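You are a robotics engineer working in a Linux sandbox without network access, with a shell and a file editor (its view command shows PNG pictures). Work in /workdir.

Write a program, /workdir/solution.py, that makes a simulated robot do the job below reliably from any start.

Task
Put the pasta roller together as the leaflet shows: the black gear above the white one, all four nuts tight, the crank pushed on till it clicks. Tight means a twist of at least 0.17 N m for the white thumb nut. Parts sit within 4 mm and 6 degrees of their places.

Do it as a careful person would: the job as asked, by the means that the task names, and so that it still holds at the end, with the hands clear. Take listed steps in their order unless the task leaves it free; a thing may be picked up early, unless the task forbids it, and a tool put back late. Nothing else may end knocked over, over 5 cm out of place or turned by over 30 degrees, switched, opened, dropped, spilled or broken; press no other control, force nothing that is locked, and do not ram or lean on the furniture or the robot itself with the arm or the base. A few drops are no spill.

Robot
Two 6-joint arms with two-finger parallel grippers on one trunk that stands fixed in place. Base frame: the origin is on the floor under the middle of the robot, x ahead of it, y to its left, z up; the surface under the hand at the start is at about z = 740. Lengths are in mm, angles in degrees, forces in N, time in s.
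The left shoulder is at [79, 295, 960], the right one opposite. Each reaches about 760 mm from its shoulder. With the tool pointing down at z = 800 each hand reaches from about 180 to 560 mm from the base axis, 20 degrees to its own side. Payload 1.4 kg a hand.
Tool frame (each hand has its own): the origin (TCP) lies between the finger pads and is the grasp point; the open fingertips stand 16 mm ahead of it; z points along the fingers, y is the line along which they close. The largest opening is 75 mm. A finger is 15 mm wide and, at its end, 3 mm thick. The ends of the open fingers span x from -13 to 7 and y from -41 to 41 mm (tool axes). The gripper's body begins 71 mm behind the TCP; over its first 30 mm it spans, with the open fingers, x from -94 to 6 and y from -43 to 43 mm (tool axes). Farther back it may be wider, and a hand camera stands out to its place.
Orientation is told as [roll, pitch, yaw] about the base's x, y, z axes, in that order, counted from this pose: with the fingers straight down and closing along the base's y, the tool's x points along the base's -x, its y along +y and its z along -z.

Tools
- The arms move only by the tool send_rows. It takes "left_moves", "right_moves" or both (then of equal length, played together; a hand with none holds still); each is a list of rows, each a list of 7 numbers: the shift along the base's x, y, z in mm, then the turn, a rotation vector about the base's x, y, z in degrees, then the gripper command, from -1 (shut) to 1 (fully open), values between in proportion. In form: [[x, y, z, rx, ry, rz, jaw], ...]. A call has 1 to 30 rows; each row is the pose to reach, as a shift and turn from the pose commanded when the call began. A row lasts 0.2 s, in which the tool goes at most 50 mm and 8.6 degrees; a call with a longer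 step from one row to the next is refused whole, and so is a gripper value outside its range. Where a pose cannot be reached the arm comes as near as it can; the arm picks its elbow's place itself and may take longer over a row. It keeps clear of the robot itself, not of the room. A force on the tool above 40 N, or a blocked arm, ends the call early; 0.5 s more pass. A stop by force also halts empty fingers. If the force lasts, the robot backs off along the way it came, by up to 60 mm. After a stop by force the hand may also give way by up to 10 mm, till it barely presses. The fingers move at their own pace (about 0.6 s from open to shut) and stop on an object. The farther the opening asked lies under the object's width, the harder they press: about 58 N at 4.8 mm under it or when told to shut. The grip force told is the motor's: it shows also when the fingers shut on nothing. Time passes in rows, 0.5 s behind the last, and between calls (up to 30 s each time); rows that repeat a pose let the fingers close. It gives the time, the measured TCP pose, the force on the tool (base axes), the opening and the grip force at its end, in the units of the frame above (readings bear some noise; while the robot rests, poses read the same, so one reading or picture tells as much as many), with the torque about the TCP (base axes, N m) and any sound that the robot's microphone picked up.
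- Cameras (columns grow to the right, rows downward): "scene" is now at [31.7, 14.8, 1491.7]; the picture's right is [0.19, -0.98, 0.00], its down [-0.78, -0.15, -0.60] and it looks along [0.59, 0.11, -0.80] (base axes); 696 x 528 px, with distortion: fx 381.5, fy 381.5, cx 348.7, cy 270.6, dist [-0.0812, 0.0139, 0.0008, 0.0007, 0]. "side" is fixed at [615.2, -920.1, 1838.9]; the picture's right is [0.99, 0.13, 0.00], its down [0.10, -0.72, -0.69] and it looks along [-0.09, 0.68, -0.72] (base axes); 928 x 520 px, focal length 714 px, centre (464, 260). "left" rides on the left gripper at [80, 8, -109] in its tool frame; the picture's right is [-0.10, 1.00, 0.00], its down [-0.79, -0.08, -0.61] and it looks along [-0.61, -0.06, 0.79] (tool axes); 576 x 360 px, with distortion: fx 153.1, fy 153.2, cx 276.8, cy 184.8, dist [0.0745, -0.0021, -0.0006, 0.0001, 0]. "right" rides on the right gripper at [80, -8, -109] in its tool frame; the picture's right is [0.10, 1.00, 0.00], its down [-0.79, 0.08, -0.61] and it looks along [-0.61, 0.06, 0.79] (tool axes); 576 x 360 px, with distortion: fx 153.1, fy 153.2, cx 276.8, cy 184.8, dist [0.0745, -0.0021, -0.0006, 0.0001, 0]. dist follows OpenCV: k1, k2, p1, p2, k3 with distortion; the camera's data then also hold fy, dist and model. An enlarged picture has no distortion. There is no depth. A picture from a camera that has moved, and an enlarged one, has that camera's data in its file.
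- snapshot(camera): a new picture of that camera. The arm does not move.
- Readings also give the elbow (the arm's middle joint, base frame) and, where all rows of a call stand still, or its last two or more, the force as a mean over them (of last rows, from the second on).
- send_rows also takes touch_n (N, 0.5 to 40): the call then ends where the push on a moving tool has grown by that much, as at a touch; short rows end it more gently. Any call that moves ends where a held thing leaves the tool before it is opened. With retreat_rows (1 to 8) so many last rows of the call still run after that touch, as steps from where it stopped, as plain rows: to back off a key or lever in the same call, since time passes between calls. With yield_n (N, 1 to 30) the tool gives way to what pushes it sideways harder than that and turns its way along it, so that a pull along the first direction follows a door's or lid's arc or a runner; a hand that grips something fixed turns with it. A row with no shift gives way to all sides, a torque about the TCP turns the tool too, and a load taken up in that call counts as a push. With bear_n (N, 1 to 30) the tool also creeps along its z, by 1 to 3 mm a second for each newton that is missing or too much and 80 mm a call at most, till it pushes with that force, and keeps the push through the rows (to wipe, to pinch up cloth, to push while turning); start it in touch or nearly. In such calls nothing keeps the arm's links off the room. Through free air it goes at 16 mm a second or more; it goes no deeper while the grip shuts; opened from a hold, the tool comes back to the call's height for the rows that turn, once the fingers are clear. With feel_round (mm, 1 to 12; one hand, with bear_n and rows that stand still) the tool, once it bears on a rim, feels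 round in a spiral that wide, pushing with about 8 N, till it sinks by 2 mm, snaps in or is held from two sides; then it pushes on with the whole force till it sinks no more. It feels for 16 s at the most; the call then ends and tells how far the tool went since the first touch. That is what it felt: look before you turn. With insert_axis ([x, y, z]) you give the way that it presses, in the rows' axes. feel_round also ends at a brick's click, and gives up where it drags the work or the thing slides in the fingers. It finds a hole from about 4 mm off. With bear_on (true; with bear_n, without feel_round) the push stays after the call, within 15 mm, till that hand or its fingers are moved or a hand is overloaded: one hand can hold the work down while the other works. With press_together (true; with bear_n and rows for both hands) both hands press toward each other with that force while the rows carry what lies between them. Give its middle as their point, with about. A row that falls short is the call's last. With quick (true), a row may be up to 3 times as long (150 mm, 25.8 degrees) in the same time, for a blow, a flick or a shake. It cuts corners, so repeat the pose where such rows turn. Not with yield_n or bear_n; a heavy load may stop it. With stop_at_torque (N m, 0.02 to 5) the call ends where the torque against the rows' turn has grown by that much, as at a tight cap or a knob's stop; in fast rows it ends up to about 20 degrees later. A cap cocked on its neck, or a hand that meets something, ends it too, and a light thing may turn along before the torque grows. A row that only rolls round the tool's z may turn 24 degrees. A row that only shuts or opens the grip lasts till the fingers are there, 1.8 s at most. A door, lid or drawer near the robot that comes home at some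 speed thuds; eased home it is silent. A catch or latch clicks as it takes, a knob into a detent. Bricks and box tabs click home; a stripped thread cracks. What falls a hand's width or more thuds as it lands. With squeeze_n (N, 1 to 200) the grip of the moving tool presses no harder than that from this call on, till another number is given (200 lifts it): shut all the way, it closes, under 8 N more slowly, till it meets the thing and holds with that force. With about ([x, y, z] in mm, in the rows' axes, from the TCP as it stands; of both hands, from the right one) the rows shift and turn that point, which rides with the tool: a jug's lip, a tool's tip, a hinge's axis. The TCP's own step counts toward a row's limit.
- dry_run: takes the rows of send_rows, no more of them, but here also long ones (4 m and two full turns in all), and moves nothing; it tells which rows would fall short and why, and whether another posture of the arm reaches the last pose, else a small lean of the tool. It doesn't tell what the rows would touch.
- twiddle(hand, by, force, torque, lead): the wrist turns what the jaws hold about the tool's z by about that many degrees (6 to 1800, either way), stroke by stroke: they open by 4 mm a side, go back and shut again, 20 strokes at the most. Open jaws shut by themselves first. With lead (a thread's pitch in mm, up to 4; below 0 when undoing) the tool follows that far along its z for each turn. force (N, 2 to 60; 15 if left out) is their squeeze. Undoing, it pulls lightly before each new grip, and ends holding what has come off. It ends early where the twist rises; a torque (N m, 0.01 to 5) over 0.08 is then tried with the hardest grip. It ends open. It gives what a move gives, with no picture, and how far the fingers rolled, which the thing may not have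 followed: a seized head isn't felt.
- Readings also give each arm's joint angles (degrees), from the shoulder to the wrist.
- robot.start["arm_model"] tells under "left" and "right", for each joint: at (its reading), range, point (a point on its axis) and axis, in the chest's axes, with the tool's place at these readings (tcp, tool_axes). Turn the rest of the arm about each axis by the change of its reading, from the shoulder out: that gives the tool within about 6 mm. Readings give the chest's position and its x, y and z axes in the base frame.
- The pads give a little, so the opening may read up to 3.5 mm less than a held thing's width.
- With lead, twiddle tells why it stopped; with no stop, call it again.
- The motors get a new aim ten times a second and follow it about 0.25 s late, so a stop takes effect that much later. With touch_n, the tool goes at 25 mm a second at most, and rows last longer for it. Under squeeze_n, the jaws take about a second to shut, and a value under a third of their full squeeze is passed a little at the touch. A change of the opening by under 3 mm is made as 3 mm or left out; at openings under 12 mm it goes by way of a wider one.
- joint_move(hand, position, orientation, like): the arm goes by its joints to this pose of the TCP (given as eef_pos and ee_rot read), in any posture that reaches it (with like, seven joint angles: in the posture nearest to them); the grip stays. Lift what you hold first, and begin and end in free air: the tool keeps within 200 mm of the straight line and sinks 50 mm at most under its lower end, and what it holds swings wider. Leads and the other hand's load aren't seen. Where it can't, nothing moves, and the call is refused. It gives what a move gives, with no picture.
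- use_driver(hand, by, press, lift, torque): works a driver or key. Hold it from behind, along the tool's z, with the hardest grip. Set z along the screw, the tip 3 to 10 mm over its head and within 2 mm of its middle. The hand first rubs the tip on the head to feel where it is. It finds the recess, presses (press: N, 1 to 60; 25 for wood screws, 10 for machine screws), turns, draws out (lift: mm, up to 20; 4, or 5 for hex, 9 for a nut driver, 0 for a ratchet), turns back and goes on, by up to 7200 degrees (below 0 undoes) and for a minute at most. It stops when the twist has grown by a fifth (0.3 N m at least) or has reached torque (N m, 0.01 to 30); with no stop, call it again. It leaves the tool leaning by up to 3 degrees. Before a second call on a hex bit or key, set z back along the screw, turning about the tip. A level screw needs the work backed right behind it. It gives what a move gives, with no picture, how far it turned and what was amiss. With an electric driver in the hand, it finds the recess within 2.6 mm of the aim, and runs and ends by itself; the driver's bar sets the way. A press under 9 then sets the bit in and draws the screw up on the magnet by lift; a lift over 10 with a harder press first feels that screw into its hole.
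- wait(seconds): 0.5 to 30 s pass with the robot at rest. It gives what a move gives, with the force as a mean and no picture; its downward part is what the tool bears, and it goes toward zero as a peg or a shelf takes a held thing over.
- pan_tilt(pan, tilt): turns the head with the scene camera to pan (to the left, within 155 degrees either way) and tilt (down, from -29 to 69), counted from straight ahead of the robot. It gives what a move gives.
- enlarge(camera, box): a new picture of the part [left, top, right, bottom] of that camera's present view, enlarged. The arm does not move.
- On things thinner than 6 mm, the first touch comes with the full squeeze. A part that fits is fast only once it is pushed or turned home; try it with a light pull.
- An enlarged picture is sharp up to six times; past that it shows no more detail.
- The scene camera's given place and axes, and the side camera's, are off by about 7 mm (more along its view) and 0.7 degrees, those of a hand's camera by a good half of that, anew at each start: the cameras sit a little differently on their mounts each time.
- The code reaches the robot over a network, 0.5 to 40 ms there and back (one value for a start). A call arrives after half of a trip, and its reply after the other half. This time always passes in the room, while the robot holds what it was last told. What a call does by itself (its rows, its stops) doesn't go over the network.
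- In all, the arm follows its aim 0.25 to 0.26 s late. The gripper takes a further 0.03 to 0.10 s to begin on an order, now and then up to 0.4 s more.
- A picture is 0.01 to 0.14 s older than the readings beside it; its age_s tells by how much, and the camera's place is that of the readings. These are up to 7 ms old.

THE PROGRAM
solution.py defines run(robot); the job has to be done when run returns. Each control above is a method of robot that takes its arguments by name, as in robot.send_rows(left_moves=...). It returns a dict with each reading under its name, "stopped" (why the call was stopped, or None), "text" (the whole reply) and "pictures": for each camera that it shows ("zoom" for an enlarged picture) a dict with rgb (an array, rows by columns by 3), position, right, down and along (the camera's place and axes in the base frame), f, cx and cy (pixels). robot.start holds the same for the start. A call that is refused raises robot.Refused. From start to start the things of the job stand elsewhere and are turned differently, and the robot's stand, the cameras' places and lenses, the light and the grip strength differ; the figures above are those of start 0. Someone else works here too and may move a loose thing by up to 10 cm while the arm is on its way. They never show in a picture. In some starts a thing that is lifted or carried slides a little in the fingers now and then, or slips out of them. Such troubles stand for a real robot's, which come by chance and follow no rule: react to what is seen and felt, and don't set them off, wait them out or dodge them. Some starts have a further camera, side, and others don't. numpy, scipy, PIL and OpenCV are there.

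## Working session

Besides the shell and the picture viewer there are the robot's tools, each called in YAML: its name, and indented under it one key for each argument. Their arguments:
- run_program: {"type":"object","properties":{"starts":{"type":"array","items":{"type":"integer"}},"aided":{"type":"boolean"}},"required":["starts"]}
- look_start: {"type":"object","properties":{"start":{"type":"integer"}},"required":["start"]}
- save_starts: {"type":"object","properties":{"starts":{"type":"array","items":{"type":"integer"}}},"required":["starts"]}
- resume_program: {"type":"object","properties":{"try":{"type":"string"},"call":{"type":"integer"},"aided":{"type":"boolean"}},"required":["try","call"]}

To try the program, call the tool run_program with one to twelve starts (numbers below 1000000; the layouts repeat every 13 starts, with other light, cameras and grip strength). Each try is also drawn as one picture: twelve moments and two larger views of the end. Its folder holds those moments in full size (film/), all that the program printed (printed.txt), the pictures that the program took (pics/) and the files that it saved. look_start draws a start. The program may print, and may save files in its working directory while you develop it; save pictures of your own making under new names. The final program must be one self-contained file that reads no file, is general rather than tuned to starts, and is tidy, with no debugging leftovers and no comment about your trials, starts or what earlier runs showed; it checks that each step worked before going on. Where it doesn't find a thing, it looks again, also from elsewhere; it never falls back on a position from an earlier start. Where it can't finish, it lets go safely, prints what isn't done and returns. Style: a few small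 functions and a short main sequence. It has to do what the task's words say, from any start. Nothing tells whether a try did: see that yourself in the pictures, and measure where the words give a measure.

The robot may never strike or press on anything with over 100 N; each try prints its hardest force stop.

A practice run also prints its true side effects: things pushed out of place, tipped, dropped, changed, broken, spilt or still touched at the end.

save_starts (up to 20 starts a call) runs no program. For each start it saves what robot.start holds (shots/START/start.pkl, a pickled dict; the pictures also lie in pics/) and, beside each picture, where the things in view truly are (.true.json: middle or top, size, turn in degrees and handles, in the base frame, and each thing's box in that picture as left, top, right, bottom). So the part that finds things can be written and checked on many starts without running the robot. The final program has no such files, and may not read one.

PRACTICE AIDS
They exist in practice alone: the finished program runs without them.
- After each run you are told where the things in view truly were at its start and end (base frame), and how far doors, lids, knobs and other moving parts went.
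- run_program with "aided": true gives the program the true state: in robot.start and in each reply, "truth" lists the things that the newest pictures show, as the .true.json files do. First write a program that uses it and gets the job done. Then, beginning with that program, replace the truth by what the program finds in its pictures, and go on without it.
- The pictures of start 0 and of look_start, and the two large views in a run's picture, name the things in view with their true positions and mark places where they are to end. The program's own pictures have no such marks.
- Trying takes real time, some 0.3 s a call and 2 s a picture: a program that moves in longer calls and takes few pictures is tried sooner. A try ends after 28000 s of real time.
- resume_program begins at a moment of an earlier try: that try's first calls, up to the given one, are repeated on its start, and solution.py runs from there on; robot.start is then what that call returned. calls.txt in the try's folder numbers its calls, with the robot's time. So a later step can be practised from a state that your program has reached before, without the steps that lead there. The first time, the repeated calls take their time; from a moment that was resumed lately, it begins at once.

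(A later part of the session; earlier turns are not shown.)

```bash
cd /workdir && cat src/f_arm.py
```

```text
# ---------------------------------------------------------------- an arm

STIFFNESS = np.radians([80e3, 80e3, 80e3, 20e3, 10e3, 10e3])  # of the joints, in N mm for a degree
TRAIL = np.array([0.22, 0.12, 0.15, 0.3, 0.35, 0.4])  # how far friction holds each joint back
LOADED = np.array([0, 2.5, 2.5, 0.6, 0.3, 0])  # and how much more under the arm's weight, as N at the tool
PLAY = np.array([0.13, 0.03, 0.03, 0, 0, 0])
# How far off the readings may be: at the joints, at the shoulder, at the tool, and at the tool in one posture alone
MISREADINGS = np.repeat([4, 15, 1.3, 3, 0.4, 1.2, 0.25], [6, 3, 3, 3, 3, 3, 3])


class Arm:
    """Keeps track of where a hand truly is, and takes it to true poses in spite of its soft joints."""

    def __init__(self, robot, name, side):
        self.robot, self.name, self.side, self.shoulder = robot, name, side, pose((60, 300 * side, 960))
        self.rest = np.array([45 * side, -2, 100, 82, 0, 0.0])
        self.errors, self.doubt = np.zeros(24), np.diag(MISREADINGS ** 2)
        self.friction, self.sides, self.jaw = np.ones(6), np.zeros(6), 75
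        self.tool, self.held, self.heard = Body(None, pose()), None, ""
        self.aim = self.read = self.reading(robot.start)
        self.note(robot.start)
        picture = robot.start["pictures"][name]
        self.mount = inverse(self.shoulder @ chain(self.read)[0]) @ camera_pose(picture)
        self.whole = View(picture, Body(None, self.mount, self.tool, name))

    def reading(self, reply):
        axes = Rotation.from_euler("xyz", reply[self.name + "_ee_rot"], degrees=True).as_matrix() @ DOWN
        return joints_for(inverse(self.shoulder) @ pose(reply[self.name + "_eef_pos"], axes))

    def note(self, reply):
        self.reply, self.width = reply, reply[self.name + "_grip_width"]
        self.note_joints(self.reading(reply))

    def note_joints(self, read):
        kept = np.repeat([1, np.exp(-np.abs(read - self.read).sum() / 100 - 0.005)], [18, 6])
        self.errors, self.doubt = self.errors * kept, self.doubt * np.outer(kept, kept) + np.diag(MISREADINGS ** 2 * (1 - kept ** 2))
        self.read, self.q = read, read - PLAY * self.sides
        self.tool.local = self.tool_at(self.q)

    def see(self, points):
        """An enlarged view from the hand, once the arm has stopped swaying."""
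        self.note(self.robot.wait(seconds=0.5))
        return self.whole.enlarged(self.robot, points, 35)

    def tool_at(self, q, change=0):
        joints, shoulder, tool, here = (self.errors + change).reshape(4, 6)
        return nudged(nudged(nudged(self.shoulder, shoulder) @ chain(q + joints)[0], tool), here)

    def joints_at(self, tools):
        joints, shoulder, tool, here = self.errors.reshape(4, 6)
        return joints_for(inverse(nudged(self.shoulder, shoulder)) @ tools @ inverse(nudged(nudged(pose(), tool), here))) - joints

    def locate(self, view, seen, loose):
        """Corrects the hand's pose by a view of things, if the first of them shows well."""
        expected = self.tool.pose
        slopes = np.array([difference(expected, self.tool_at(self.q, 0.1 * change)) / 0.1 for change in np.eye(24)]).T
        spread = slopes @ self.doubt @ slopes.T
        fit = Fit([view], seen, {self.tool: spread, **loose}, [b for b in self.bodies() if b.shape is not CAMERA_MOUNT]).seek()
        if fit.score(seen[0]) < 0.4:
            fit.restore(fit.priors)
            raise Setback(f"the {seen[0].name} does not show where it was")
        gain = self.doubt @ slopes.T @ np.linalg.inv(spread)
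        self.errors = self.errors + gain @ difference(expected, self.tool.pose)
        self.doubt = self.doubt - gain @ (spread - np.linalg.inv(fit.hessian)[:6, :6]) @ gain.T
        self.errors[18:] += difference(self.tool_at(self.q), self.tool.pose)

    def measure_hold(self, view, others):
        """Finds how the held part sits between the fingers, also if it has slid."""
        part, begin, results = self.held, self.held.local, []
        for spreads, handicap in (([1, 0.5, 2, 1.2, 3, 1], 0), ([5, 0.5, 6, 1.2, 10, 1], 0.08)):
            part.local = begin
            fit = Fit([view], [part], {part: leeway(spreads, part, self.tool.pose)}, others + self.bodies()[:3]).seek()
            results.append((fit.score() - handicap, part.local))
        score, part.local = max(results, key=lambda result: result[0])
        if score < 0.35:
            part.local = begin
            raise Setback(f"the {part.name} does not show in the hand")

    def bodies(self, tool=None):
        """The hand and what it holds, as they are or would be at this pose."""
        carrier = self.tool if tool is None else Body(None, tool)
        return hand_bodies(carrier, self.width) + ([Body(self.held.shape, self.held.local, carrier)] if self.held else [])

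    def send(self, aims, **options):
        """Commands these joint angles, one for a row."""
        for first in range(0, len(aims), 30):
            begin, *stops = [chain(aim)[0] for aim in [self.aim, *aims[first:first + 30]]]
            rows = [np.r_[at[:3, 3] - begin[:3, 3], turn_of(at @ inverse(begin)), self.jaw / 37.5 - 1].tolist() for at in stops]
            self.note(self.robot.send_rows(**{self.name + "_moves": rows}, **options))
            self.heard += self.reply["text"].partition("heard:")[2].partition("\n")[0]
            self.aim, stopped = aims[first + len(rows) - 1], self.reply["stopped"]
            if stopped:
                self.aim = self.read
                raise Setback(stopped)

    def take_up(self):
        """Makes the pose that is read the commanded one."""
        with suppress(self.robot.Refused):
            reply = self.robot.joint_move(hand=self.name, position=self.reply[self.name + "_eef_pos"],
                                          orientation=self.reply[self.name + "_ee_rot"])
            self.aim = self.read
            self.note(reply)

    def strain(self, q, force):
        """By how much the joints give way under a force at the tool."""
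        tool, points, axes = chain(q + self.errors[:6])
        return np.cross(axes, tool[:3, 3] - points) @ force / STIFFNESS

    def play(self, stops, push=0 * Z, **options):
        """Goes through these joint angles, one for a row, and pushes on what it meets with this force."""
        aims, limit = [self.aim], 145 if options.get("quick") else 48
        pushes = np.broadcast_to(push + (KINDS[self.held.name].weight if self.held else 0) * Z, (len(stops), 3))
        for before, q, force in zip([self.q, *stops], stops, pushes):
            self.sides = np.clip(self.sides + (q - before) / 0.1, -1, 1)
            trail = self.friction * (TRAIL + LOADED * np.abs(self.strain(q, Z)))
            aim = q + (trail + PLAY) * self.sides + self.strain(q, force)
            aims += list(np.linspace(aims[-1], aim, int(stride(chain(aims[-1])[0], chain(aim)[0]) / limit) + 2)[1:])
        self.send(aims[1:], **options)
        if not (self.held or push.any() or options) and len(stops) > 3:
            steady = (stops[-1] - stops[-4]) * self.sides > 1
            self.friction = np.clip(self.friction + 0.25 * steady * np.clip((stops[-1] - self.q) * self.sides / trail, -0.6, 0.6), 0.5, 2)

    def follow(self, *legs, pace=42, **options):
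        """Goes along lists of joint angles, easing in and out of each; the pace is in mm for a row."""
        stops = [self.q]
        for leg in legs:
            way = np.clip([stops[-1], *leg], *JOINT_RANGE)
            tools = [chain(q)[0] for q in way]
            gone = np.cumsum([0] + [max(stride(a, b), 5 * swing, 1e-6) for a, b, swing in zip(tools, tools[1:], np.abs(np.diff(way, axis=0)).max(1))])
            count = int(gone[-1] / pace + min(2.5, gone[-1] / 2) + 1)
            speeds = np.minimum(np.minimum(np.arange(count) + 1, np.arange(count)[::-1] + 0.6), 2.5)
            stops += list(np.transpose([np.interp(np.cumsum(speeds) / speeds.sum() * gone[-1], gone, angles) for angles in way.T]))
        self.play(stops[1:], **options)

    def glide(self, *tools, **options):
        """Goes straight from pose to pose."""
        self.follow(*[self.joints_at(np.array(between(a, b, 10))) for a, b in zip([self.tool.pose, *tools], tools)], **options)

    def descend(self, over, tool):
        """Comes down on a pose, and again with a better aim if the hand stops beside it."""
        aim = tool
        for _ in range(3):
            self.glide(over, aim, pace=20)
            miss = (tool - self.tool.pose)[:3, 3]
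            if length(miss @ tool[:3, :3] / [3, 3, 1.8]) < 1:
                return
            aim = pose(0.8 * np.clip(miss, -4, 4)) @ aim
            over = pose(12 * unit((over - tool)[:3, 3])) @ aim

    def travel(self, goal, things):
        """Goes to these joint angles, over whatever is in the way."""
        obstacles = FURNITURE + [thing for thing in things if thing is not self.held]
        for level in range(TABLE_Z + 30, TABLE_Z + 300, 20):
            up, over = (raised(q, level - self.tool_at(q)[2, 3]) for q in (self.q, goal))
            way = np.linspace(up, over, int(np.abs(over - up).sum() / 6) + 2)
            if all(clearance(self.bodies(self.tool_at(q)), obstacles) > 14 for q in way):
                break
        self.follow(np.linspace(self.q, up, 4), way, np.linspace(over, goal, 4), pace=55 if self.held else 80, quick=True)

    def grip(self, width, **options):
        self.jaw = min(width, 75)
        self.send([self.aim], **options)

    def relax(self):
        """Stops pushing."""
        self.send(np.linspace(self.aim, self.read, int(stride(chain(self.aim)[0], chain(self.read)[0]) / 40) + 2)[1:])

    def prepare(self):
        """Goes out of the head's view, and learns from the fingers' outlines where the hand's camera sits."""
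        self.take_up()
        self.travel(self.rest, [])
        view = self.see(apply(self.tool.pose, [(-10, -55, -35), (-10, 55, -35), (0, 0, 10)]))
        Fit([view], self.bodies()[:2], {view.camera: leeway([3.5, 3.5, 4.5, 0.35, 0.35, 0.35])}).seek()
```

```bash
cd /workdir && cat src/a_kin.py src/b_shape.py src/c_parts.py
```

```text
"""Puts the pasta roller together, in the order of the leaflet.

The head's camera finds the parts by their edges. The hands' cameras measure where each hand truly is and how
a part sits in it. Lengths are in mm and angles in degrees; a pose is a 4 x 4 matrix.
"""
from collections import namedtuple
from contextlib import suppress
from functools import lru_cache, partial
from itertools import combinations, product

import cv2
import numpy as np
from scipy.linalg import block_diag
from scipy.ndimage import maximum_filter
from scipy.spatial import ConvexHull
from scipy.spatial.transform import Rotation

X, Y, Z = np.eye(3)
SIGNS = (-1, 1)
TABLE_Z = 740


class Setback(Exception):
    """A step did not work, and may be tried again."""


# ---------------------------------------------------------------- poses

def turn(vector):
    return cv2.Rodrigues(np.radians(np.asarray(vector, float)))[0]


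def turn_of(matrix):
    return Rotation.from_matrix(matrix[:3, :3]).as_rotvec(degrees=True)


def pose(place=(0, 0, 0), axes=np.eye(3)):
    result = np.eye(4)
    result[:3, :3], result[:3, 3] = axes, place
    return result


def turned(vector):
    return pose(axes=turn(vector))


def inverse(a):
    return pose(-a[:3, :3].T @ a[:3, 3], a[:3, :3].T)


def apply(a, points):
    return np.asarray(points, float) @ a[:3, :3].T + a[:3, 3]


def difference(a, b):
    """Shift and turn that lead from pose a to pose b, in the axes of a."""
    step = inverse(a) @ b
    return np.r_[step[:3, 3], turn_of(step)]


def nudged(a, step):
    return a @ pose(step[:3], turn(step[3:]))


def length(v):
    return np.linalg.norm(v, axis=-1)


def unit(v):
    return v / np.maximum(length(v), 1e-9)[..., None]


def stride(a, b):
    """How far two poses are apart, where a degree counts as 5.8 mm."""
    step = difference(a, b)
    return max(length(step[:3]), 5.8 * length(step[3:]))


def between(a, b, step):
    """Poses on the straight way from a to b, without a."""
    count = int(stride(a, b) / step) + 1
    return [nudged(a, difference(a, b) * k / count) for k in range(1, count + 1)]


# ---------------------------------------------------------------- an arm's kinematics, from its shoulder

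DOWN = np.diag([-1.0, 1.0, -1.0])
UPPER_ARM, FOREARM, WRIST, HAND = 264.0, np.array([245.0, 0, 60]), 74.0, np.array([44.0, 0, 166.3])
JOINT_RANGE = np.array([[-100, -60, 25.3, -88, -88, -118], [100, 118, 175, 88, 88, 118]])


def joints_for(tools):
    """Joint angles that give these tool poses, or come as near as the arm is long."""
    axes = tools[..., :3, :3] @ DOWN
    x, y, z = np.moveaxis(tools[..., :3, 3] - tools[..., :3, :3] @ HAND, -1, 0)
    swing = np.arctan2(y, x)
    cos, sin = np.cos(swing)[..., None], np.sin(swing)[..., None]
    outward, sideways = cos * axes[..., 0, :] + sin * axes[..., 1, :], cos * axes[..., 1, :] - sin * axes[..., 0, :]
    pitch = np.arctan2(outward[..., 2], axes[..., 2, 2])
    out, up, fore = np.hypot(x, y) - 20 + WRIST * np.sin(pitch), z + WRIST * np.cos(pitch), length(FOREARM)
    cosine = np.clip((out ** 2 + up ** 2 - UPPER_ARM ** 2 - fore ** 2) / (2 * UPPER_ARM * fore), -1, 0.98)
    bend = np.arccos(cosine)
    shoulder = np.arctan2(out, up) - np.arctan2(fore * np.sin(bend), UPPER_ARM + fore * cosine)
    elbow = bend + np.arctan2(FOREARM[2], FOREARM[0])
    lean, roll = -np.arcsin(np.clip(sideways[..., 2], -1, 1)), np.arctan2(sideways[..., 0], sideways[..., 1])
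    return np.degrees(np.stack([swing, shoulder, elbow, pitch - shoulder - elbow + np.pi, lean, roll], -1))


def chain(q):
    """The tool's pose, and a point and the direction of each joint's axis."""
    links = [(0 * Z, Z, q[0]), (20 * X, Y, q[1]), (UPPER_ARM * Z, Y, q[2] - 90),
             (FOREARM, Y, q[3] - 90), (-WRIST * Z, X, q[4]), (0 * Z, Z, q[5])]
    at, points, axes = np.eye(4), [], []
    for offset, axis, angle in links:
        at = at @ pose(offset, turn(axis * angle))
        points.append(at[:3, 3])
        axes.append(at[:3, :3] @ axis)
    return at @ pose(DOWN @ HAND, DOWN), np.array(points), np.array(axes)


def raised(q, rise):
    """Joint angles with the hand so much higher, drawn in and tilted as far as the arm needs that."""
    tool, outward = chain(q)[0], turn(q[0] * Z) @ X
    tries = joints_for(np.array([pose(max(rise, 0) * Z - back * outward) @ tool for back in range(0, 150, 3)]))
    return np.clip(tries[(tries[:, 2] > min(q[2], 40) - 0.1).argmax()], *JOINT_RANGE)


# ---------------------------------------------------------------- shapes and bodies

def spokes(axis, count):
    angles = np.linspace(0, 2 * np.pi, count, endpoint=False)[:, None]
    return np.cos(angles) * np.roll(axis, 1) + np.sin(angles) * np.roll(axis, 2)


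class Shape:
    """A union of convex solids, with points sampled along its edges."""

    def __init__(self, step):
        self.step, self.solids, self.corners = step, [], []
        self.samples = []  # rows: point, direction, radius (on the axis of something round), 1 on a hole's rim

    def line(self, a, b, radius=0.0):
        a, b = np.asarray(a, float), np.asarray(b, float)
        count = int(length(b - a) / self.step + 0.44)
        for share in (np.arange(count) + 0.5) / max(count, 1):
            for way in SIGNS if radius else (1,):
                self.samples.append([*(a + share * (b - a)), *(way * unit(b - a)), radius, 0])

    def ring(self, centre, axis, radius, hole=False):
        for spoke in spokes(axis, max(12, int(6.3 * radius / self.step))):
            self.samples.append([*(centre + radius * spoke), *np.cross(axis, spoke), 0, hole])

    def hull(self, points):
        self.corners.append(np.asarray(points, float))
        self.solids.append(np.unique(ConvexHull(points).equations.round(5), axis=0))

    def loft(self, near, far, rims=(0, 1)):
        """The solid between two outlines."""
        outlines = np.array([near, far], float)
        self.hull(np.vstack(outlines))
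        for k in range(len(near)):
            self.line(*outlines[:, k])
            for rim in rims:
                self.line(outlines[rim, k - 1], outlines[rim, k])

    def box(self, xs, ys, zs):
        self.loft(*[[(xs[i], ys[j], z) for i, j in ((0, 0), (0, 1), (1, 1), (1, 0))] for z in zs])
        return self

    def soft_box(self, xs, ys, zs, radius):
        """A box with rounded edges."""
        core = np.array(list(product(*[(min(span) + radius, max(span) - radius) for span in (xs, ys, zs)])))
        bulges = unit(np.array([v for v in product((-1.0, 0, 1), repeat=3) if 0 < np.abs(v).sum() < 3]))
        self.hull((core[:, None] + radius * bulges).reshape(-1, 3))
        for a, b in combinations(core, 2):
            if np.count_nonzero(a - b) == 1:
                self.line(a, b, radius)
        return self

    def rod(self, centre, axis, ends, radius, outlined=True):
        a, b = (np.asarray(centre, float) + end * axis for end in ends)
        rim = radius * spokes(axis, 20 if radius > 6.3 else 12)
        self.hull(np.r_[a + rim, b + rim])
        if outlined:
            self.line(a, b, radius)
            self.ring(a, axis, radius)
            self.ring(b, axis, radius)
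        return self

    def finish(self):
        self.planes, self.vertices = np.vstack(self.solids), np.vstack(self.corners)
        self.firsts = np.cumsum([0] + [len(solid) for solid in self.solids[:-1]])
        self.samples = np.array(self.samples).reshape(-1, 8)
        self.half = np.ptp(self.vertices, axis=0) / 2
        self.middle = self.vertices.min(0) + self.half
        skin = np.vstack([self.vertices] + [self.edges(np.array(eye))[0] for eye in product((-1e6, 1e3, 1e6), repeat=3)])
        self.skin = skin[np.unique(skin // 3, axis=0, return_index=True)[1]]
        return self

    def edges(self, eye):
        """Edge points and their directions, as seen from this eye."""
        points, directions, radii = self.samples[:, :3], self.samples[:, 3:6], self.samples[:, 6:7]
        across = eye - points
        across -= directions * (across * directions).sum(1, keepdims=True)
        sine = np.clip(radii / np.maximum(length(across), 1e-6)[:, None], 0, 1)
        across = unit(across)
        return points + radii * (sine * across + np.sqrt(1 - sine ** 2) * np.cross(directions, across)), directions

    def distance(self, points):
        """At least how far points lie outside the shape; below 0 inside."""
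        result = (np.abs(points - self.middle) - self.half).max(1)
        near = result < 60
        heights = points[near] @ self.planes[:, :3].T + self.planes[:, 3]
        result[near] = np.maximum.reduceat(heights, self.firsts, axis=1).min(1)
        return result

    def cast(self, eye, rays, margin=0.0):
        """How far each ray goes till it meets the shape (grown by the margin), and the normal there."""
        reach, normals = np.full(len(rays), np.inf), np.zeros((len(rays), 3))
        for solid in self.solids:
            slope = solid[:, :3] @ rays.T
            slope[np.abs(slope) < 1e-9] = 1e-9
            crossing = (margin - solid[:, :3] @ eye - solid[:, 3])[:, None] / slope
            entering = np.where(slope < 0, crossing, 0)
            enter = entering.max(0)
            hit = np.flatnonzero((enter < np.where(slope > 0, crossing, np.inf).min(0)) & (enter < reach))
            reach[hit], normals[hit] = enter[hit], solid[entering[:, hit].argmax(0), :3]
        return reach, normals


class Body:
    """A shape at a pose, which is counted from its carrier if it has one."""

    def __init__(self, shape, at, carrier=None, name=""):
        self.shape, self.local, self.carrier, self.name = shape, at, carrier, name

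    @property
    def pose(self):
        return self.local if self.carrier is None else self.carrier.pose @ self.local

    @property
    def middle(self):
        return apply(self.pose, self.shape.middle)

    @property
    def vertices(self):
        return apply(self.pose, self.shape.vertices)

    def put_on(self, carrier):
        at = self.pose
        self.carrier, self.local = carrier, at if carrier is None else inverse(carrier.pose) @ at

    def rides_on(self, other):
        return self is other or (self.carrier is not None and self.carrier.rides_on(other))


def clearance(bodies, others):
    """About how near the bodies come to the others, up to 20 mm; below 0 where they overlap."""
    least = 20
    for pair in product(bodies, others):
        for a, b in (pair, pair[::-1]):
            to_a = inverse(a.pose) @ b.pose
            if (np.abs(apply(to_a, b.shape.middle) - a.shape.middle)
                    - a.shape.half - np.abs(to_a[:3, :3]) @ b.shape.half).max() > least:
                break
            least = min(least, a.shape.distance(apply(to_a, b.shape.skin)).min())
    return least


# ---------------------------------------------------------------- the parts and the hand
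# Each part has x along the rollers, toward the crank, and z up, as it sits in the finished machine.

def frame_shape():
    s = Shape(3).soft_box((-99.6, 99.6), (-92.7, 92.7), (4.2, 13.6), 2.8)
    s.hull(list(product((-80, 80), (-75, 75), (0, 5))))
    for a in SIGNS:
        s.box((a * 72.05, a * 87.9), (-10.6, 10.6), (13.6, 46.1))
        s.box((a * 55.8, a * 58.6), (-26.7, 26.7), (13.6, 17.9))
        s.box((-55.8, 55.8), (a * 23.9, a * 26.7), (13.6, 17.9))
    for a, b in product(SIGNS, SIGNS):
        post = ((10.6, 13.6), (45.8, 13.6), (35.9, 115), (12.2, 115), (10.6, 111.2))
        s.loft(*[[(a * x, b * y, z) for y, z in post] for x in (72.05, 87.9)])
        s.rod((a * 80, b * 25, 0), Z, (115, 137), 2.85)
        for xs in ((54.2, 57.1), (61.8, 64.7)):
            s.box(a * np.array(xs), (b * 31.3, b * 88.7), (13.6, 22.1))
        for ys in ((31.3, 34.2), (85.8, 88.7)):
            s.box((a * 57.1, a * 61.8), b * np.array(ys), (13.6, 22.1))
    return s.finish()


def tray_shape():
    s = Shape(2)
    rim = [[np.sign(spoke) * (49.85, 17.8, 0) + radius * spoke + 20 * Z for radius in (2.7, 5.35)]
           for spoke in spokes(Z, 12) @ turn(15 * Z)]
    for before, after in zip(rim, rim[1:] + rim[:1]):
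        s.hull([corner - drop * Z for corner in before + after for drop in (0, 20)])
        for a, b in zip(before, after):
            s.line(a, b)
    s.hull(list(product((-52, 52), (-20, 20), (0, 3))))
    return s.finish()


def table_shape():
    s = Shape(2.5).box((-61, 61), (-25, 25), (56.2, 74))
    for a in SIGNS:
        s.box((a * 58.1, a * 61), (-25, 25), (0, 56.2))
    return s.finish()


def block_shape():
    s = Shape(1.5).box((-11.6, 11.6), (-6.3, 6.3), (0, 21))
    for b in SIGNS:
        s.box((-8.6, 8.6), (b * 6.3, b * 10.05), (0, 34))
        for a in SIGNS:
            s.box((a * 8.6, a * 11.6), (b * 6.3, b * 14), (0, 34))
    return s.finish()


def roller_shape(shaft_end):
    s = Shape(2).rod(0 * X, X, (-66.9, 66.9), 16).rod(0 * X, X, (-95.3, shaft_end), 6)
    return s.rod(0 * X, X, (-104, -95.3), 17, outlined=False).finish()


def bridge_shape():
    s = Shape(1.5).box((-8.85, 8.85), (-36.9, 36.9), (0.1, 10))
    for b in SIGNS:
        s.ring(np.array([0, b * 25.05, 10]), Z, 3.75, hole=True)
    return s.finish()


def nut_shape():
    s = Shape(0.8).rod(0 * Z, Z, (5.3, 16), 11.65).rod(0 * Z, Z, (0, 5.3), 7, outlined=False)
    for z in (0, 16):
        s.ring(z * Z, Z, 3.18, hole=True)
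    return s.finish()


def crank_shape():
    """The bore opens at the origin, and the arm points along y."""
    s = Shape(1.5).rod(0 * X, X, (0, 24.7), 10.95).box((17.1, 23.9), (0, 66.6), (-5.6, 5.6))
    s.ring(0 * X, X, 6.2, hole=True)
    s.rod(60.7 * Y, X, (26, 72), 11, outlined=False)
    s.line((32, 60.7, 0), (68, 60.7, 0), 11)
    s.ring(np.array([72, 60.7, 0]), X, 9.5)
    return s.finish()


def finger_shape(side):
    """In the tool's axes, with the pad at y = 0. A cut gives z, the two edges' x and the two faces' y."""
    cuts = [(16, 7, -3, 0, 2.9), (13.5, 7, -6, -0.2, 3.5), (-11.3, 7.4, -28, 0.8, 7.8), (-48, 7.6, -61.4, 3.1, 23),
            (-52, 7.6, -94, 3.3, 24), (-68, 7.6, -94, 3.3, 24)]
    cuts = [[(x, side * y, z) for x, y in ((a, inner), (a, outer), (b, outer), (b, inner))]
            for z, a, b, inner, outer in cuts]
    s = Shape(2)
    for k in range(3):
        s.loft(cuts[k], cuts[k + 1], rims=() if k else (0,))
    s.hull(np.vstack(cuts[3:]))
    return s.finish()


FINGERS = [finger_shape(side) for side in SIGNS]
PALM = Shape(6).box((-94, 7), (-45, 45), (-92, -66)).finish()
MOTOR = Shape(12).rod(-44 * X, Z, (-260, -92), 42).finish()
CAMERA_MOUNT = Shape(6).box((-15, 85), (-14, 14), (-140, -118)).box((72, 114), (-24, 24), (-148, -104)).finish()
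FURNITURE = [Body(Shape(400).box((150, 950), (-550, 750), (-300, 0)).finish(), pose(TABLE_Z * Z)),
             Body(Shape(20).box((-100, 195), (-450, 450), (0, 160)).finish(), pose(TABLE_Z * Z))]


def hand_bodies(tool, opening):
    """Fingers, palm, wrist and camera mount, riding on the tool."""
    fingers = [Body(shape, pose(side * opening / 2 * Y), tool) for shape, side in zip(FINGERS, SIGNS)]
    return fingers + [Body(shape, pose(), tool) for shape in (PALM, MOTOR, CAMERA_MOUNT)]


# rests: the ways it can lie (a turn from upright), each with the turn about the vertical after which it looks the same
# twins: the turns that leave it as good as before
# pinches: where it can be held (middle, closing axis, width), the first ones being those to fit it by
Kind = namedtuple("Kind", "shape count rests twins pinches weight", defaults=((), (), 0))
UPRIGHT, HALF_TURNS = (0, 0, 0), [0 * Z, 180 * Z]
ROLLS = [angle * X for angle in range(-60, 61, 20)]
KINDS = {
    "frame": Kind(frame_shape(), 1, {UPRIGHT: 180}, [0 * Z], [((a * 80, -27, 66), X, 16) for a in SIGNS]),
    "mat": Kind(Shape(5).soft_box((-150, 150), (-135, 135), (0, 8), 3.8).finish(), 2, {UPRIGHT: 180}),
    "feed table": Kind(table_shape(), 2, {UPRIGHT: 180, (90, 0, 0): 360}, HALF_TURNS,
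                       [((x, 0, 66), Y, 50) for x in (0, -25, 25)], 0.8),
    "black roller": Kind(roller_shape(111.5), 1, {UPRIGHT: 360}, ROLLS, [((x, 0, 0), Y, 32) for x in (0, -15, 15)], 3.5),
    "white roller": Kind(roller_shape(93.8), 1, {UPRIGHT: 360}, ROLLS, [((x, 0, 0), Y, 32) for x in (0, -15, 15)], 3.5),
    "tray": Kind(tray_shape(), 1, {UPRIGHT: 180}, HALF_TURNS,
                 [((x, 0, 15), Y, 46) for x in (0, -20, 20, -35, 35)] + [((a * 54, 0, 15), X, 2) for a in SIGNS]),
    "crank": Kind(crank_shape(), 1, {UPRIGHT: 360, (180, 0, 0): 360}, [angle * X for angle in range(0, 360, 30)],
                  [((20.5, y, 0), X, 7) for y in (24, 32)], 0.5),
    "bridge": Kind(bridge_shape(), 2, {UPRIGHT: 180, (0, 90, 0): 180}, HALF_TURNS,
                   [((0, y, 6), X, 18) for y in (0, -13, 13, -20, 20, -27, 27)] + [((0, 0, 5), Z, 10)], 0.5),
    "block": Kind(block_shape(), 4, {UPRIGHT: 180, (90, 0, 0): 360, (0, 90, 0): 360, (180, 0, 0): 180}, HALF_TURNS,
                  [((0, 0, 22), X, 23), ((0, 0, 22), Y, 28)], 0.9),
    "nut": Kind(nut_shape(), 4, {UPRIGHT: 1, (180, 0, 0): 1, (90, 0, 0): 360}, [a * Z for a in range(0, 360, 30)],
                [((0, 0, 11), spoke, 23.5) for spoke in spokes(Z, 12)[:6]]),
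}
```

```bash
cd /workdir && cat src/d_vision.py src/e_bench.py
```

```text
# ---------------------------------------------------------------- fitting shapes to pictures

def camera_pose(picture):
    u, _, v = np.linalg.svd(np.c_[picture["right"], picture["down"], picture["along"]])
    return pose(picture["position"], u @ v)


class View:
    """A picture, and the body that is its camera."""

    def __init__(self, picture, camera):
        self.camera, self.f, self.centre = camera, picture["f"], np.array([picture["cx"], picture["cy"]])
        self.image = cv2.GaussianBlur(np.asarray(picture["rgb"], np.float32), (0, 0), 0.8)
        self.size, self.told = np.array(self.image.shape[1::-1]), camera_pose(picture)

    def project(self, points):
        local = apply(inverse(self.camera.pose), points)
        return local[..., :2] / np.maximum(local[..., 2:], 1) * self.f + self.centre

    def enlarged(self, robot, points, border):
        """A new, enlarged view of these points."""
        pixels = np.clip(self.project(points), self.centre - 0.9 * self.f, self.centre + 0.9 * self.f)
        middle, half = (pixels.min(0) + pixels.max(0)) / 2, ((np.ptp(pixels, axis=0) / 2 + border) / self.size).max() * self.size
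        box = np.clip([middle - half, middle + half], 0, self.size)
        reply = robot.enlarge(camera=self.camera.name, box=box.astype(int).ravel().tolist())
        return View(reply["pictures"]["zoom"], self.camera)

    def scale(self, point):
        """Pixels to a mm."""
        return self.f / length(point - self.camera.pose[:3, 3])

    def shows(self, points):
        pixels = self.project(points)
        return ((pixels > 4) & (pixels < self.size - 5)).all(-1)

    def hidden(self, points, body, margin):
        """Which of the points this body hides."""
        box, pixels = self.project(body.vertices), self.project(points)
        near = np.flatnonzero(((pixels > box.min(0) - 10) & (pixels < box.max(0) + 10)).all(1))
        result = np.zeros(len(points), bool)
        if len(near):
            eye = apply(inverse(body.pose), self.camera.pose[:3, 3])
            sight = apply(inverse(body.pose), points[near]) - eye
            result[near] = body.shape.cast(eye, unit(sight), margin)[0] < length(sight) - 3 * max(margin, 0)
        return result

    def sample(self, pixels):
        flat = pixels.reshape(len(pixels), -1, 2).astype(np.float32)
        values = cv2.remap(self.image, flat, None, cv2.INTER_LINEAR, borderMode=cv2.BORDER_REPLICATE)
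        return values.reshape(*pixels.shape[:-1], 3)

    @lru_cache(maxsize=6)
    def edge_maps(self, slack):
        """For eight directions, how surely an edge across that direction lies within so many pixels."""
        image = cv2.GaussianBlur(self.image, (0, 0), 0.9)
        gx, gy = cv2.Sobel(image, -1, 1, 0, scale=0.125), cv2.Sobel(image, -1, 0, 1, scale=0.125)
        xx, xy, yy = (gx * gx).sum(2), (gx * gy).sum(2), (gy * gy).sum(2)
        disc = cv2.getStructuringElement(cv2.MORPH_ELLIPSE, (2 * int(0.6 * slack) + 1,) * 2)
        maps = [np.maximum((xx - yy) * cos + 2 * xy * sin, 0) / (xx + yy + 16)
                for cos, sin, _ in spokes(Z, 8).astype(np.float32)]
        return np.array([cv2.GaussianBlur(cv2.dilate(m ** 2, disc), (0, 0), max(1.2, 0.6 * slack)) for m in maps])


class Outline:
    """The edges of one body that show in one view, and the edges found near them in the picture."""

    def __init__(self, view, body, others=()):
        self.view, self.body = view, body
        eye = apply(inverse(body.pose), view.camera.pose[:3, 3])
        points, directions = body.shape.edges(eye)
        world = apply(body.pose, points)
        sideways = np.cross(unit(points - eye), directions)
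        index = np.flatnonzero(view.shows(world) & (length(sideways) > 0.25))
        for other in dict.fromkeys([body, *others]):
            index = index[~view.hidden(world[index], other, 0.5 if other.shape in FINGERS and other != body else -0.1)]
        sight = points[index] - eye
        beside = unit(sideways[index]) * np.maximum(0.3, 1.2 * length(sight) / view.f)[:, None]
        (near, face), (far, other_face) = (body.shape.cast(eye, unit(sight + way * beside)) for way in SIGNS)
        hole = body.shape.samples[index, 7] > 0
        crease = hole | (((face * other_face).sum(1) < 0.75) & (np.minimum(near, far) < np.inf))
        self.outer = (np.isinf(near + far) | hole)[crease]
        self.index = index[crease]
        self.points, self.directions = points[self.index], directions[self.index]

    def pixels(self, ahead=0.0):
        return self.view.project(apply(self.body.pose, self.points + ahead * self.directions))

    def aim(self):
        """Notes where each sample lies in the picture, and which way its edge runs."""
        self.origins = self.pixels()
        self.tangents = unit(self.pixels(0.1) - self.origins)
        self.normals = self.tangents[:, ::-1] * [1, -1]
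        self.bins = np.round(np.arctan2(self.normals[:, 1], self.normals[:, 0]) / np.pi * 8).astype(int) % 8
        return self

    def search(self, reach):
        """Lists the picture's edges across each sample, up to reach pixels away."""
        self.aim()
        steps = np.arange(-int(reach) - 2, int(reach) + 3)
        grid = (self.origins[:, None, None] + steps[:, None, None] * self.normals[:, None, None]
                + np.array([-3, -1.5, 0, 1.5, 3])[:, None] * self.tangents[:, None, None])
        profile = self.view.sample(grid).mean(2)
        slope = length(profile[:, 2:] - profile[:, :-2]) / 2
        before, here, after = slope[:, :-2], slope[:, 1:-1], slope[:, 2:]
        peak = (here > before) & (here >= after) & (here > 2.0)
        self.offsets = steps[2:-2] + peak * 0.5 * (before - after) / np.minimum(before + after - 2 * here, -1e-6)
        self.strengths = peak * here

    def travel(self):
        """How far each sample has moved across its edge since it was noted."""
        return ((self.pixels() - self.origins) * self.normals).sum(1)

    def match(self, spread):
        """Distance of each sample from its likeliest edge, and the weight of that match."""
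        gaps = self.travel()[:, None] - self.offsets
        best = np.arange(len(gaps)), (self.strengths * np.exp(-0.5 * (gaps / max(spread, 1.5)) ** 2)).argmax(1)
        trust = np.where(self.outer | (spread < 2), 1, 0.15) * np.exp(-0.5 * (gaps[best] / spread) ** 2)
        return gaps[best], trust * self.strengths[best] ** 2 / (self.strengths[best] ** 2 + 16)

    def gradients(self):
        """The samples in the room, and the change of each gap as its sample moves."""
        world, camera = apply(self.body.pose, self.points), self.view.camera.pose
        local = apply(inverse(camera), world)
        inward = -(self.normals * local[:, :2]).sum(1) / local[:, 2]
        return world, np.c_[self.normals, inward] * (self.view.f / local[:, 2:]) @ camera[:3, :3].T

    def jacobian(self, bodies):
        """The change of each gap as each of these bodies is nudged."""
        world, gradient = self.gradients()
        blocks = []
        for body in bodies:
            axes = (self.body.rides_on(body) - self.view.camera.rides_on(body)) * body.pose[:3, :3]
            blocks += [gradient @ axes, np.radians(np.cross(world - body.pose[:3, 3], gradient)) @ axes]
        return np.hstack(blocks)


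def leeway(spreads, body=None, pivot=None):
    """The covariance of a body's pose that may shift and turn so much: by its own axes, or by those of a pivot."""
    to_body = pose() if body is None else inverse(body.pose) @ pivot
    carry = block_diag(to_body[:3, :3], to_body[:3, :3])
    carry[:3, 3:] = np.radians(np.cross(to_body[:3, 3], to_body[:3, :3], axis=0))
    return carry @ np.diag(np.square(spreads)) @ carry.T


def lying(body, shift, spin, rise=0.05):
    """The leeway of a body that lies on something level."""
    return leeway([shift, shift, rise, 0.02, 0.02, spin], body, pose(body.middle))


class Fit:
    """Moves the loose bodies, each within its leeway, till the seen bodies match the views."""

    def __init__(self, views, seen, loose, others=()):
        self.views, self.seen, self.others = views, seen, [*seen, *others]
        self.loose, self.priors = list(loose), [body.local for body in loose]
        self.stiffness = block_diag(*[np.linalg.inv(spread) for spread in loose.values()])
        self.trace()

    def trace(self):
        outlines = [Outline(view, body, self.others) for view in self.views for body in self.seen
                    if view.shows(apply(body.pose, body.shape.skin)).any()]
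        self.outlines = [outline for outline in outlines if len(outline.points) > 3]

    def step(self, matches, noise):
        drift = np.concatenate([difference(prior, body.local) for prior, body in zip(self.priors, self.loose)])
        self.hessian, slope = self.stiffness, self.stiffness @ drift
        for outline, gaps, weights in matches:
            jacobian = outline.jacobian(self.loose)
            weighted = jacobian.T * weights / noise ** 2
            self.hessian, slope = self.hessian + weighted @ jacobian, slope + weighted @ gaps
        for body, change in zip(self.loose, np.linalg.solve(self.hessian, -slope).reshape(-1, 6)):
            body.local = nudged(body.local, change)

    def refine(self, spreads=(5, 3, 1.8, 1.0)):
        for spread in spreads:
            for outline in self.outlines:
                outline.search(2.5 * spread + 2)
            for _ in range(3):
                self.step([(o, *o.match(spread)) for o in self.outlines], 1.5 * spread)
        return self

    def score(self, body=None):
        """The share of the edge samples that lie on an edge of the picture."""
        weights = np.concatenate([np.zeros(5)] + [o.match(1.0)[1] for o in self.outlines if body in (None, o.body)])
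        return weights.mean()

    def likely_moves(self, count):
        """Shifts and turns in the picture that lay the outlines on its edges, told as each sample's travel."""
        origins, normals, bins = (np.concatenate([getattr(o.aim(), name) for o in self.outlines])
                                  for name in ("origins", "normals", "bins"))
        view, swirl = self.views[0], (origins - origins.mean(0))[:, ::-1] * [1, -1]
        swirl /= length(swirl).mean()
        moves = np.c_[(swirl * normals).sum(1), normals[:, ::-1]]
        gains = np.linalg.pinv(moves) @ np.vstack([outline.jacobian(self.loose) for outline in self.outlines])
        twist, *shifts = 2.5 * np.sqrt(np.diag(gains @ np.linalg.inv(self.stiffness) @ gains.T))
        reach = int(np.clip(max(shifts), 8, 110))
        slack = max(2, reach // 25)
        maps = np.pad(view.edge_maps(slack), ((0, 0), (reach, reach), (reach, reach)), constant_values=0.1)
        twists = np.linspace(-twist, twist, 2 * int(min(twist / slack / 1.5, 4)) + 3)
        votes, some = np.zeros((len(twists), 2 * reach + 1, 2 * reach + 1), np.float32), slice(0, None, len(bins) // 300 + 1)
        for twist, tally in zip(twists, votes):
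            for (u, v), k in zip(np.clip(origins + twist * swirl, 0, view.size - 1)[some].round().astype(int), bins[some]):
                tally += maps[k, v:v + 2 * reach + 1, u:u + 2 * reach + 1]
        return [moves @ [twists[k], v - reach, u - reach] for k, v, u in peaks(votes, (3, 7, 7), count)]

    def seek(self, tries=3):
        """Tries the likeliest moves, and keeps the one that ends best."""
        begin, results = [body.local for body in self.loose], []
        for travel in self.likely_moves(tries) if self.outlines else ():
            self.restore(begin)
            wanted = np.split(travel, np.cumsum([len(outline.aim().points) for outline in self.outlines]))
            for _ in range(2):
                self.step([(o, o.travel() - way, np.ones(len(way))) for o, way in zip(self.outlines, wanted)], 30)
            results.append((self.refine((3.5, 2, 1.2)).score(), [body.local for body in self.loose]))
        self.restore(max(results, key=lambda result: result[0], default=(0, begin))[1])
        self.trace()
        return self.refine((2, 1))

    def restore(self, poses):
        for body, at in zip(self.loose, poses):
            body.local = at


def peaks(votes, apart, count):
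    """Where the votes are highest, best first."""
    places = np.argwhere((votes >= maximum_filter(votes, apart)) & (votes > 0.75 * votes.max()))
    return places[np.argsort(-votes[tuple(places.T)])[:count]]


def guesses(view, shape, stances, centre, reach, count):
    """The poses, each a stance moved to within reach of the centre, at which a shape best meets the view's edges."""
    step = max(1.2, length(shape.half) / 16)
    size, corner = int(2 * reach / step), centre - reach * (X + Y)
    maps = view.edge_maps(step * view.scale(centre))
    lens = np.c_[view.f * X, view.f * Y, [*view.centre, 1]] @ inverse(view.camera.pose)[:3]
    votes = np.zeros((len(stances), size, size), np.float32)
    for stance, tally in zip(stances, votes):
        outline = Outline(view, Body(shape, pose(centre) @ stance)).aim()
        weights = np.cumsum(1 + 2.0 * outline.outer)
        for k in np.searchsorted(weights, np.linspace(0, weights[-1], 60)) if len(weights) else ():
            grid_to_picture = lens @ np.c_[[step, 0, 0, 0], [0, step, 0, 0], [*corner + apply(stance, outline.points[k]), 1]]
            tally += cv2.warpPerspective(maps[outline.bins[k]], grid_to_picture, (size, size),
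                                         flags=cv2.INTER_NEAREST | cv2.WARP_INVERSE_MAP)
    return [pose(corner + step * (i * X + j * Y)) @ stances[k] for k, j, i in peaks(votes, (3, 9, 9), count)]


# ---------------------------------------------------------------- the bench, as the head's camera sees it

CRADLE = 4.5  # by how much their cradle raises the rollers
AREAS = [(x, y) for x in (560, 340) for y in (400, 130, -140, -340, 600)]


def stance(shape, rest, spin):
    """The pose of a shape that lies in this way with its middle over the origin."""
    at = turned(spin * Z) @ turned(rest) @ pose(-shape.middle)
    return pose(-apply(at, shape.vertices)[:, 2].min() * Z) @ at


def lain(body, floor):
    """The pose of a body once it has come to lie flat on the floor."""
    up = max([*body.pose[:3, :3].T, *-body.pose[:3, :3].T], key=lambda axis: axis[2])
    at = pose(body.middle) @ turned(np.degrees(np.cross(up, Z))) @ pose(-body.middle) @ body.pose
    return pose((floor - apply(at, body.shape.vertices)[:, 2].min()) * Z) @ at


def gear_matches(view, body):
    """Whether a roller shows teeth of its colour at the right end."""
    if "roller" not in body.name:
        return True
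    rings = [apply(body.pose, x * X + 17 * spokes(X, 80)) for x in (-100, 0, 100)]
    gear, drum, bare = (np.log(view.sample(view.project(ring)).sum(1) + 30) for ring in rings)
    toothed = np.percentile(np.abs(np.diff(gear)), 65) > 1.3 * np.percentile(np.abs(np.diff(bare)), 65)
    return toothed and (np.median(gear) < np.median(drum) - 0.5) == ("black" in body.name)


class Bench:
    """The things on the table."""

    def __init__(self, robot):
        robot.pan_tilt(pan=10, tilt=55)
        picture = robot.snapshot(camera="scene")["pictures"]["scene"]
        self.robot, self.things = robot, []
        self.whole = View(picture, Body(None, camera_pose(picture), name="scene"))

    def all(self, name):
        return [thing for thing in self.things if thing.name == name]

    def floor(self, place):
        """The point of the table, or of a mat, under this place."""
        point = np.array([*place[:2], TABLE_Z + 4.0])
        return point + (4 if any(mat.shape.distance(apply(inverse(mat.pose), [point])) < 0
                                 for mat in self.all("mat")) else -4) * Z

    def view(self, place, reach):
        corners = self.floor(place) + list(product((-reach, reach), (-reach, reach), (0, 70)))
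        return self.whole.enlarged(self.robot, corners, 0)

    def candidate(self, view, name, at):
        """A thing of this kind fitted to the view near this pose, and how well it shows there."""
        body = Body(KINDS[name].shape, at, name=name)
        if name != "mat":
            sight = body.middle - view.camera.pose[:3, 3]
            rise = (self.floor(body.middle) - body.vertices.min(0))[2] + CRADLE * ("roller" in name)
            body.local = pose(sight / sight[2] * rise) @ at
        fit = Fit([view], [body], {body: lying(body, 4, 2.5)}, self.things).seek(1)
        shown = sum(len(o.points) for o in fit.outlines) / max(len(Outline(view, body).points), 1)
        return fit.score() * min(1, shown / 0.7) * gear_matches(view, body) * view.shows(body.vertices).mean(), body

    def find(self, name, count, areas, reach, rests=(UPRIGHT,)):
        """Adds up to so many things of a kind, each within reach of a place that one of the views shows."""
        kind, candidates, found = KINDS[name], [], []
        stances = [stance(kind.shape, rest, spin) for rest in rests for spin in range(0, kind.rests[rest], 6)]
        for view, place in areas:
            poses = guesses(view, kind.shape, stances, self.floor(place), reach, 2 * kind.count + 2 * len(rests))
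            candidates += [self.candidate(view, name, at) for at in poses]
        for score, body in sorted(candidates, key=lambda candidate: -candidate[0]):
            rivals = [thing for thing in self.things if (thing.name == "mat") == (name == "mat") and name != "frame"]
            apart = all(length(body.middle - rival.middle) > 1.5 * body.shape.half[:2].min() for rival in rivals)
            if len(found) < count and score > 0.45 and apart and clearance([body], rivals) > -2:
                found.append(body)
                self.things.append(body)
        return found

    def survey(self):
        """Finds the frame and the mats, sets the camera right by them, and then finds the parts."""
        overview, areas = self.whole.enlarged(self.robot, list(product((250, 750), (-400, 650), [TABLE_Z])), 0), []
        for name in ("frame", "mat"):
            found = self.find(name, KINDS[name].count, [(overview, (500, y)) for y in (-170, 130, 430)], 200)
            areas += [(self.view(thing.middle, 160), thing.middle) for thing in found]
            loose = {self.whole.camera: leeway([5, 5, 10, 0.7, 0.7, 0.7]), **{t: lying(t, 30, 5) for t in self.things}}
            Fit([view for view, _ in areas], self.things, loose).refine((8, 5, 3, 1.8, 1.0))
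        self.complete(areas[1:])

    def missing(self):
        return {name: kind.count - len(self.all(name)) for name, kind in KINDS.items() if len(self.all(name)) < kind.count}

    def complete(self, areas, toppled=False):
        """Looks for the missing things in these areas, and then all over the table."""
        for _ in range(2):
            for name, count in self.missing().items():
                self.find(name, count, areas, 150, KINDS[name].rests if toppled else [UPRIGHT])
            if not self.missing() or len(areas) == len(AREAS):
                return
            areas = [(self.view(place, 190), place) for place in AREAS]

    def find_again(self, thing):
        """Looks for a large thing around the place where it was last."""
        self.things.remove(thing)
        found = self.find(thing.name, 1, [(self.view(thing.middle, 200), thing.middle)], 130)
        for body in found:
            thing.local = min([body.pose @ turned(twin) for twin in HALF_TURNS], key=lambda twin: stride(twin, thing.pose))
            self.things.remove(body)
        self.things.append(thing)

    def review(self, doubtful):
        """Looks whether the loose things still lie where they did, and for those that do not."""
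        areas = []
        for thing in [thing for thing in self.things if not thing.carrier]:
            if all(length((thing.middle - place)[:2]) > 130 for _, place in areas):
                areas.append((self.view(thing.middle, 160), thing.middle))
            view, _ = min(areas, key=lambda area: length(thing.middle - area[1]))
            fit = Fit([view], [thing], {thing: lying(thing, 3, 2)}, self.things).seek()
            if thing.name in ("frame", "mat"):
                if fit.score() < 0.5:
                    self.find_again(thing)
            elif thing is doubtful or fit.score() < 0.5:
                self.things.remove(thing)
        self.complete(areas, toppled=True)
```

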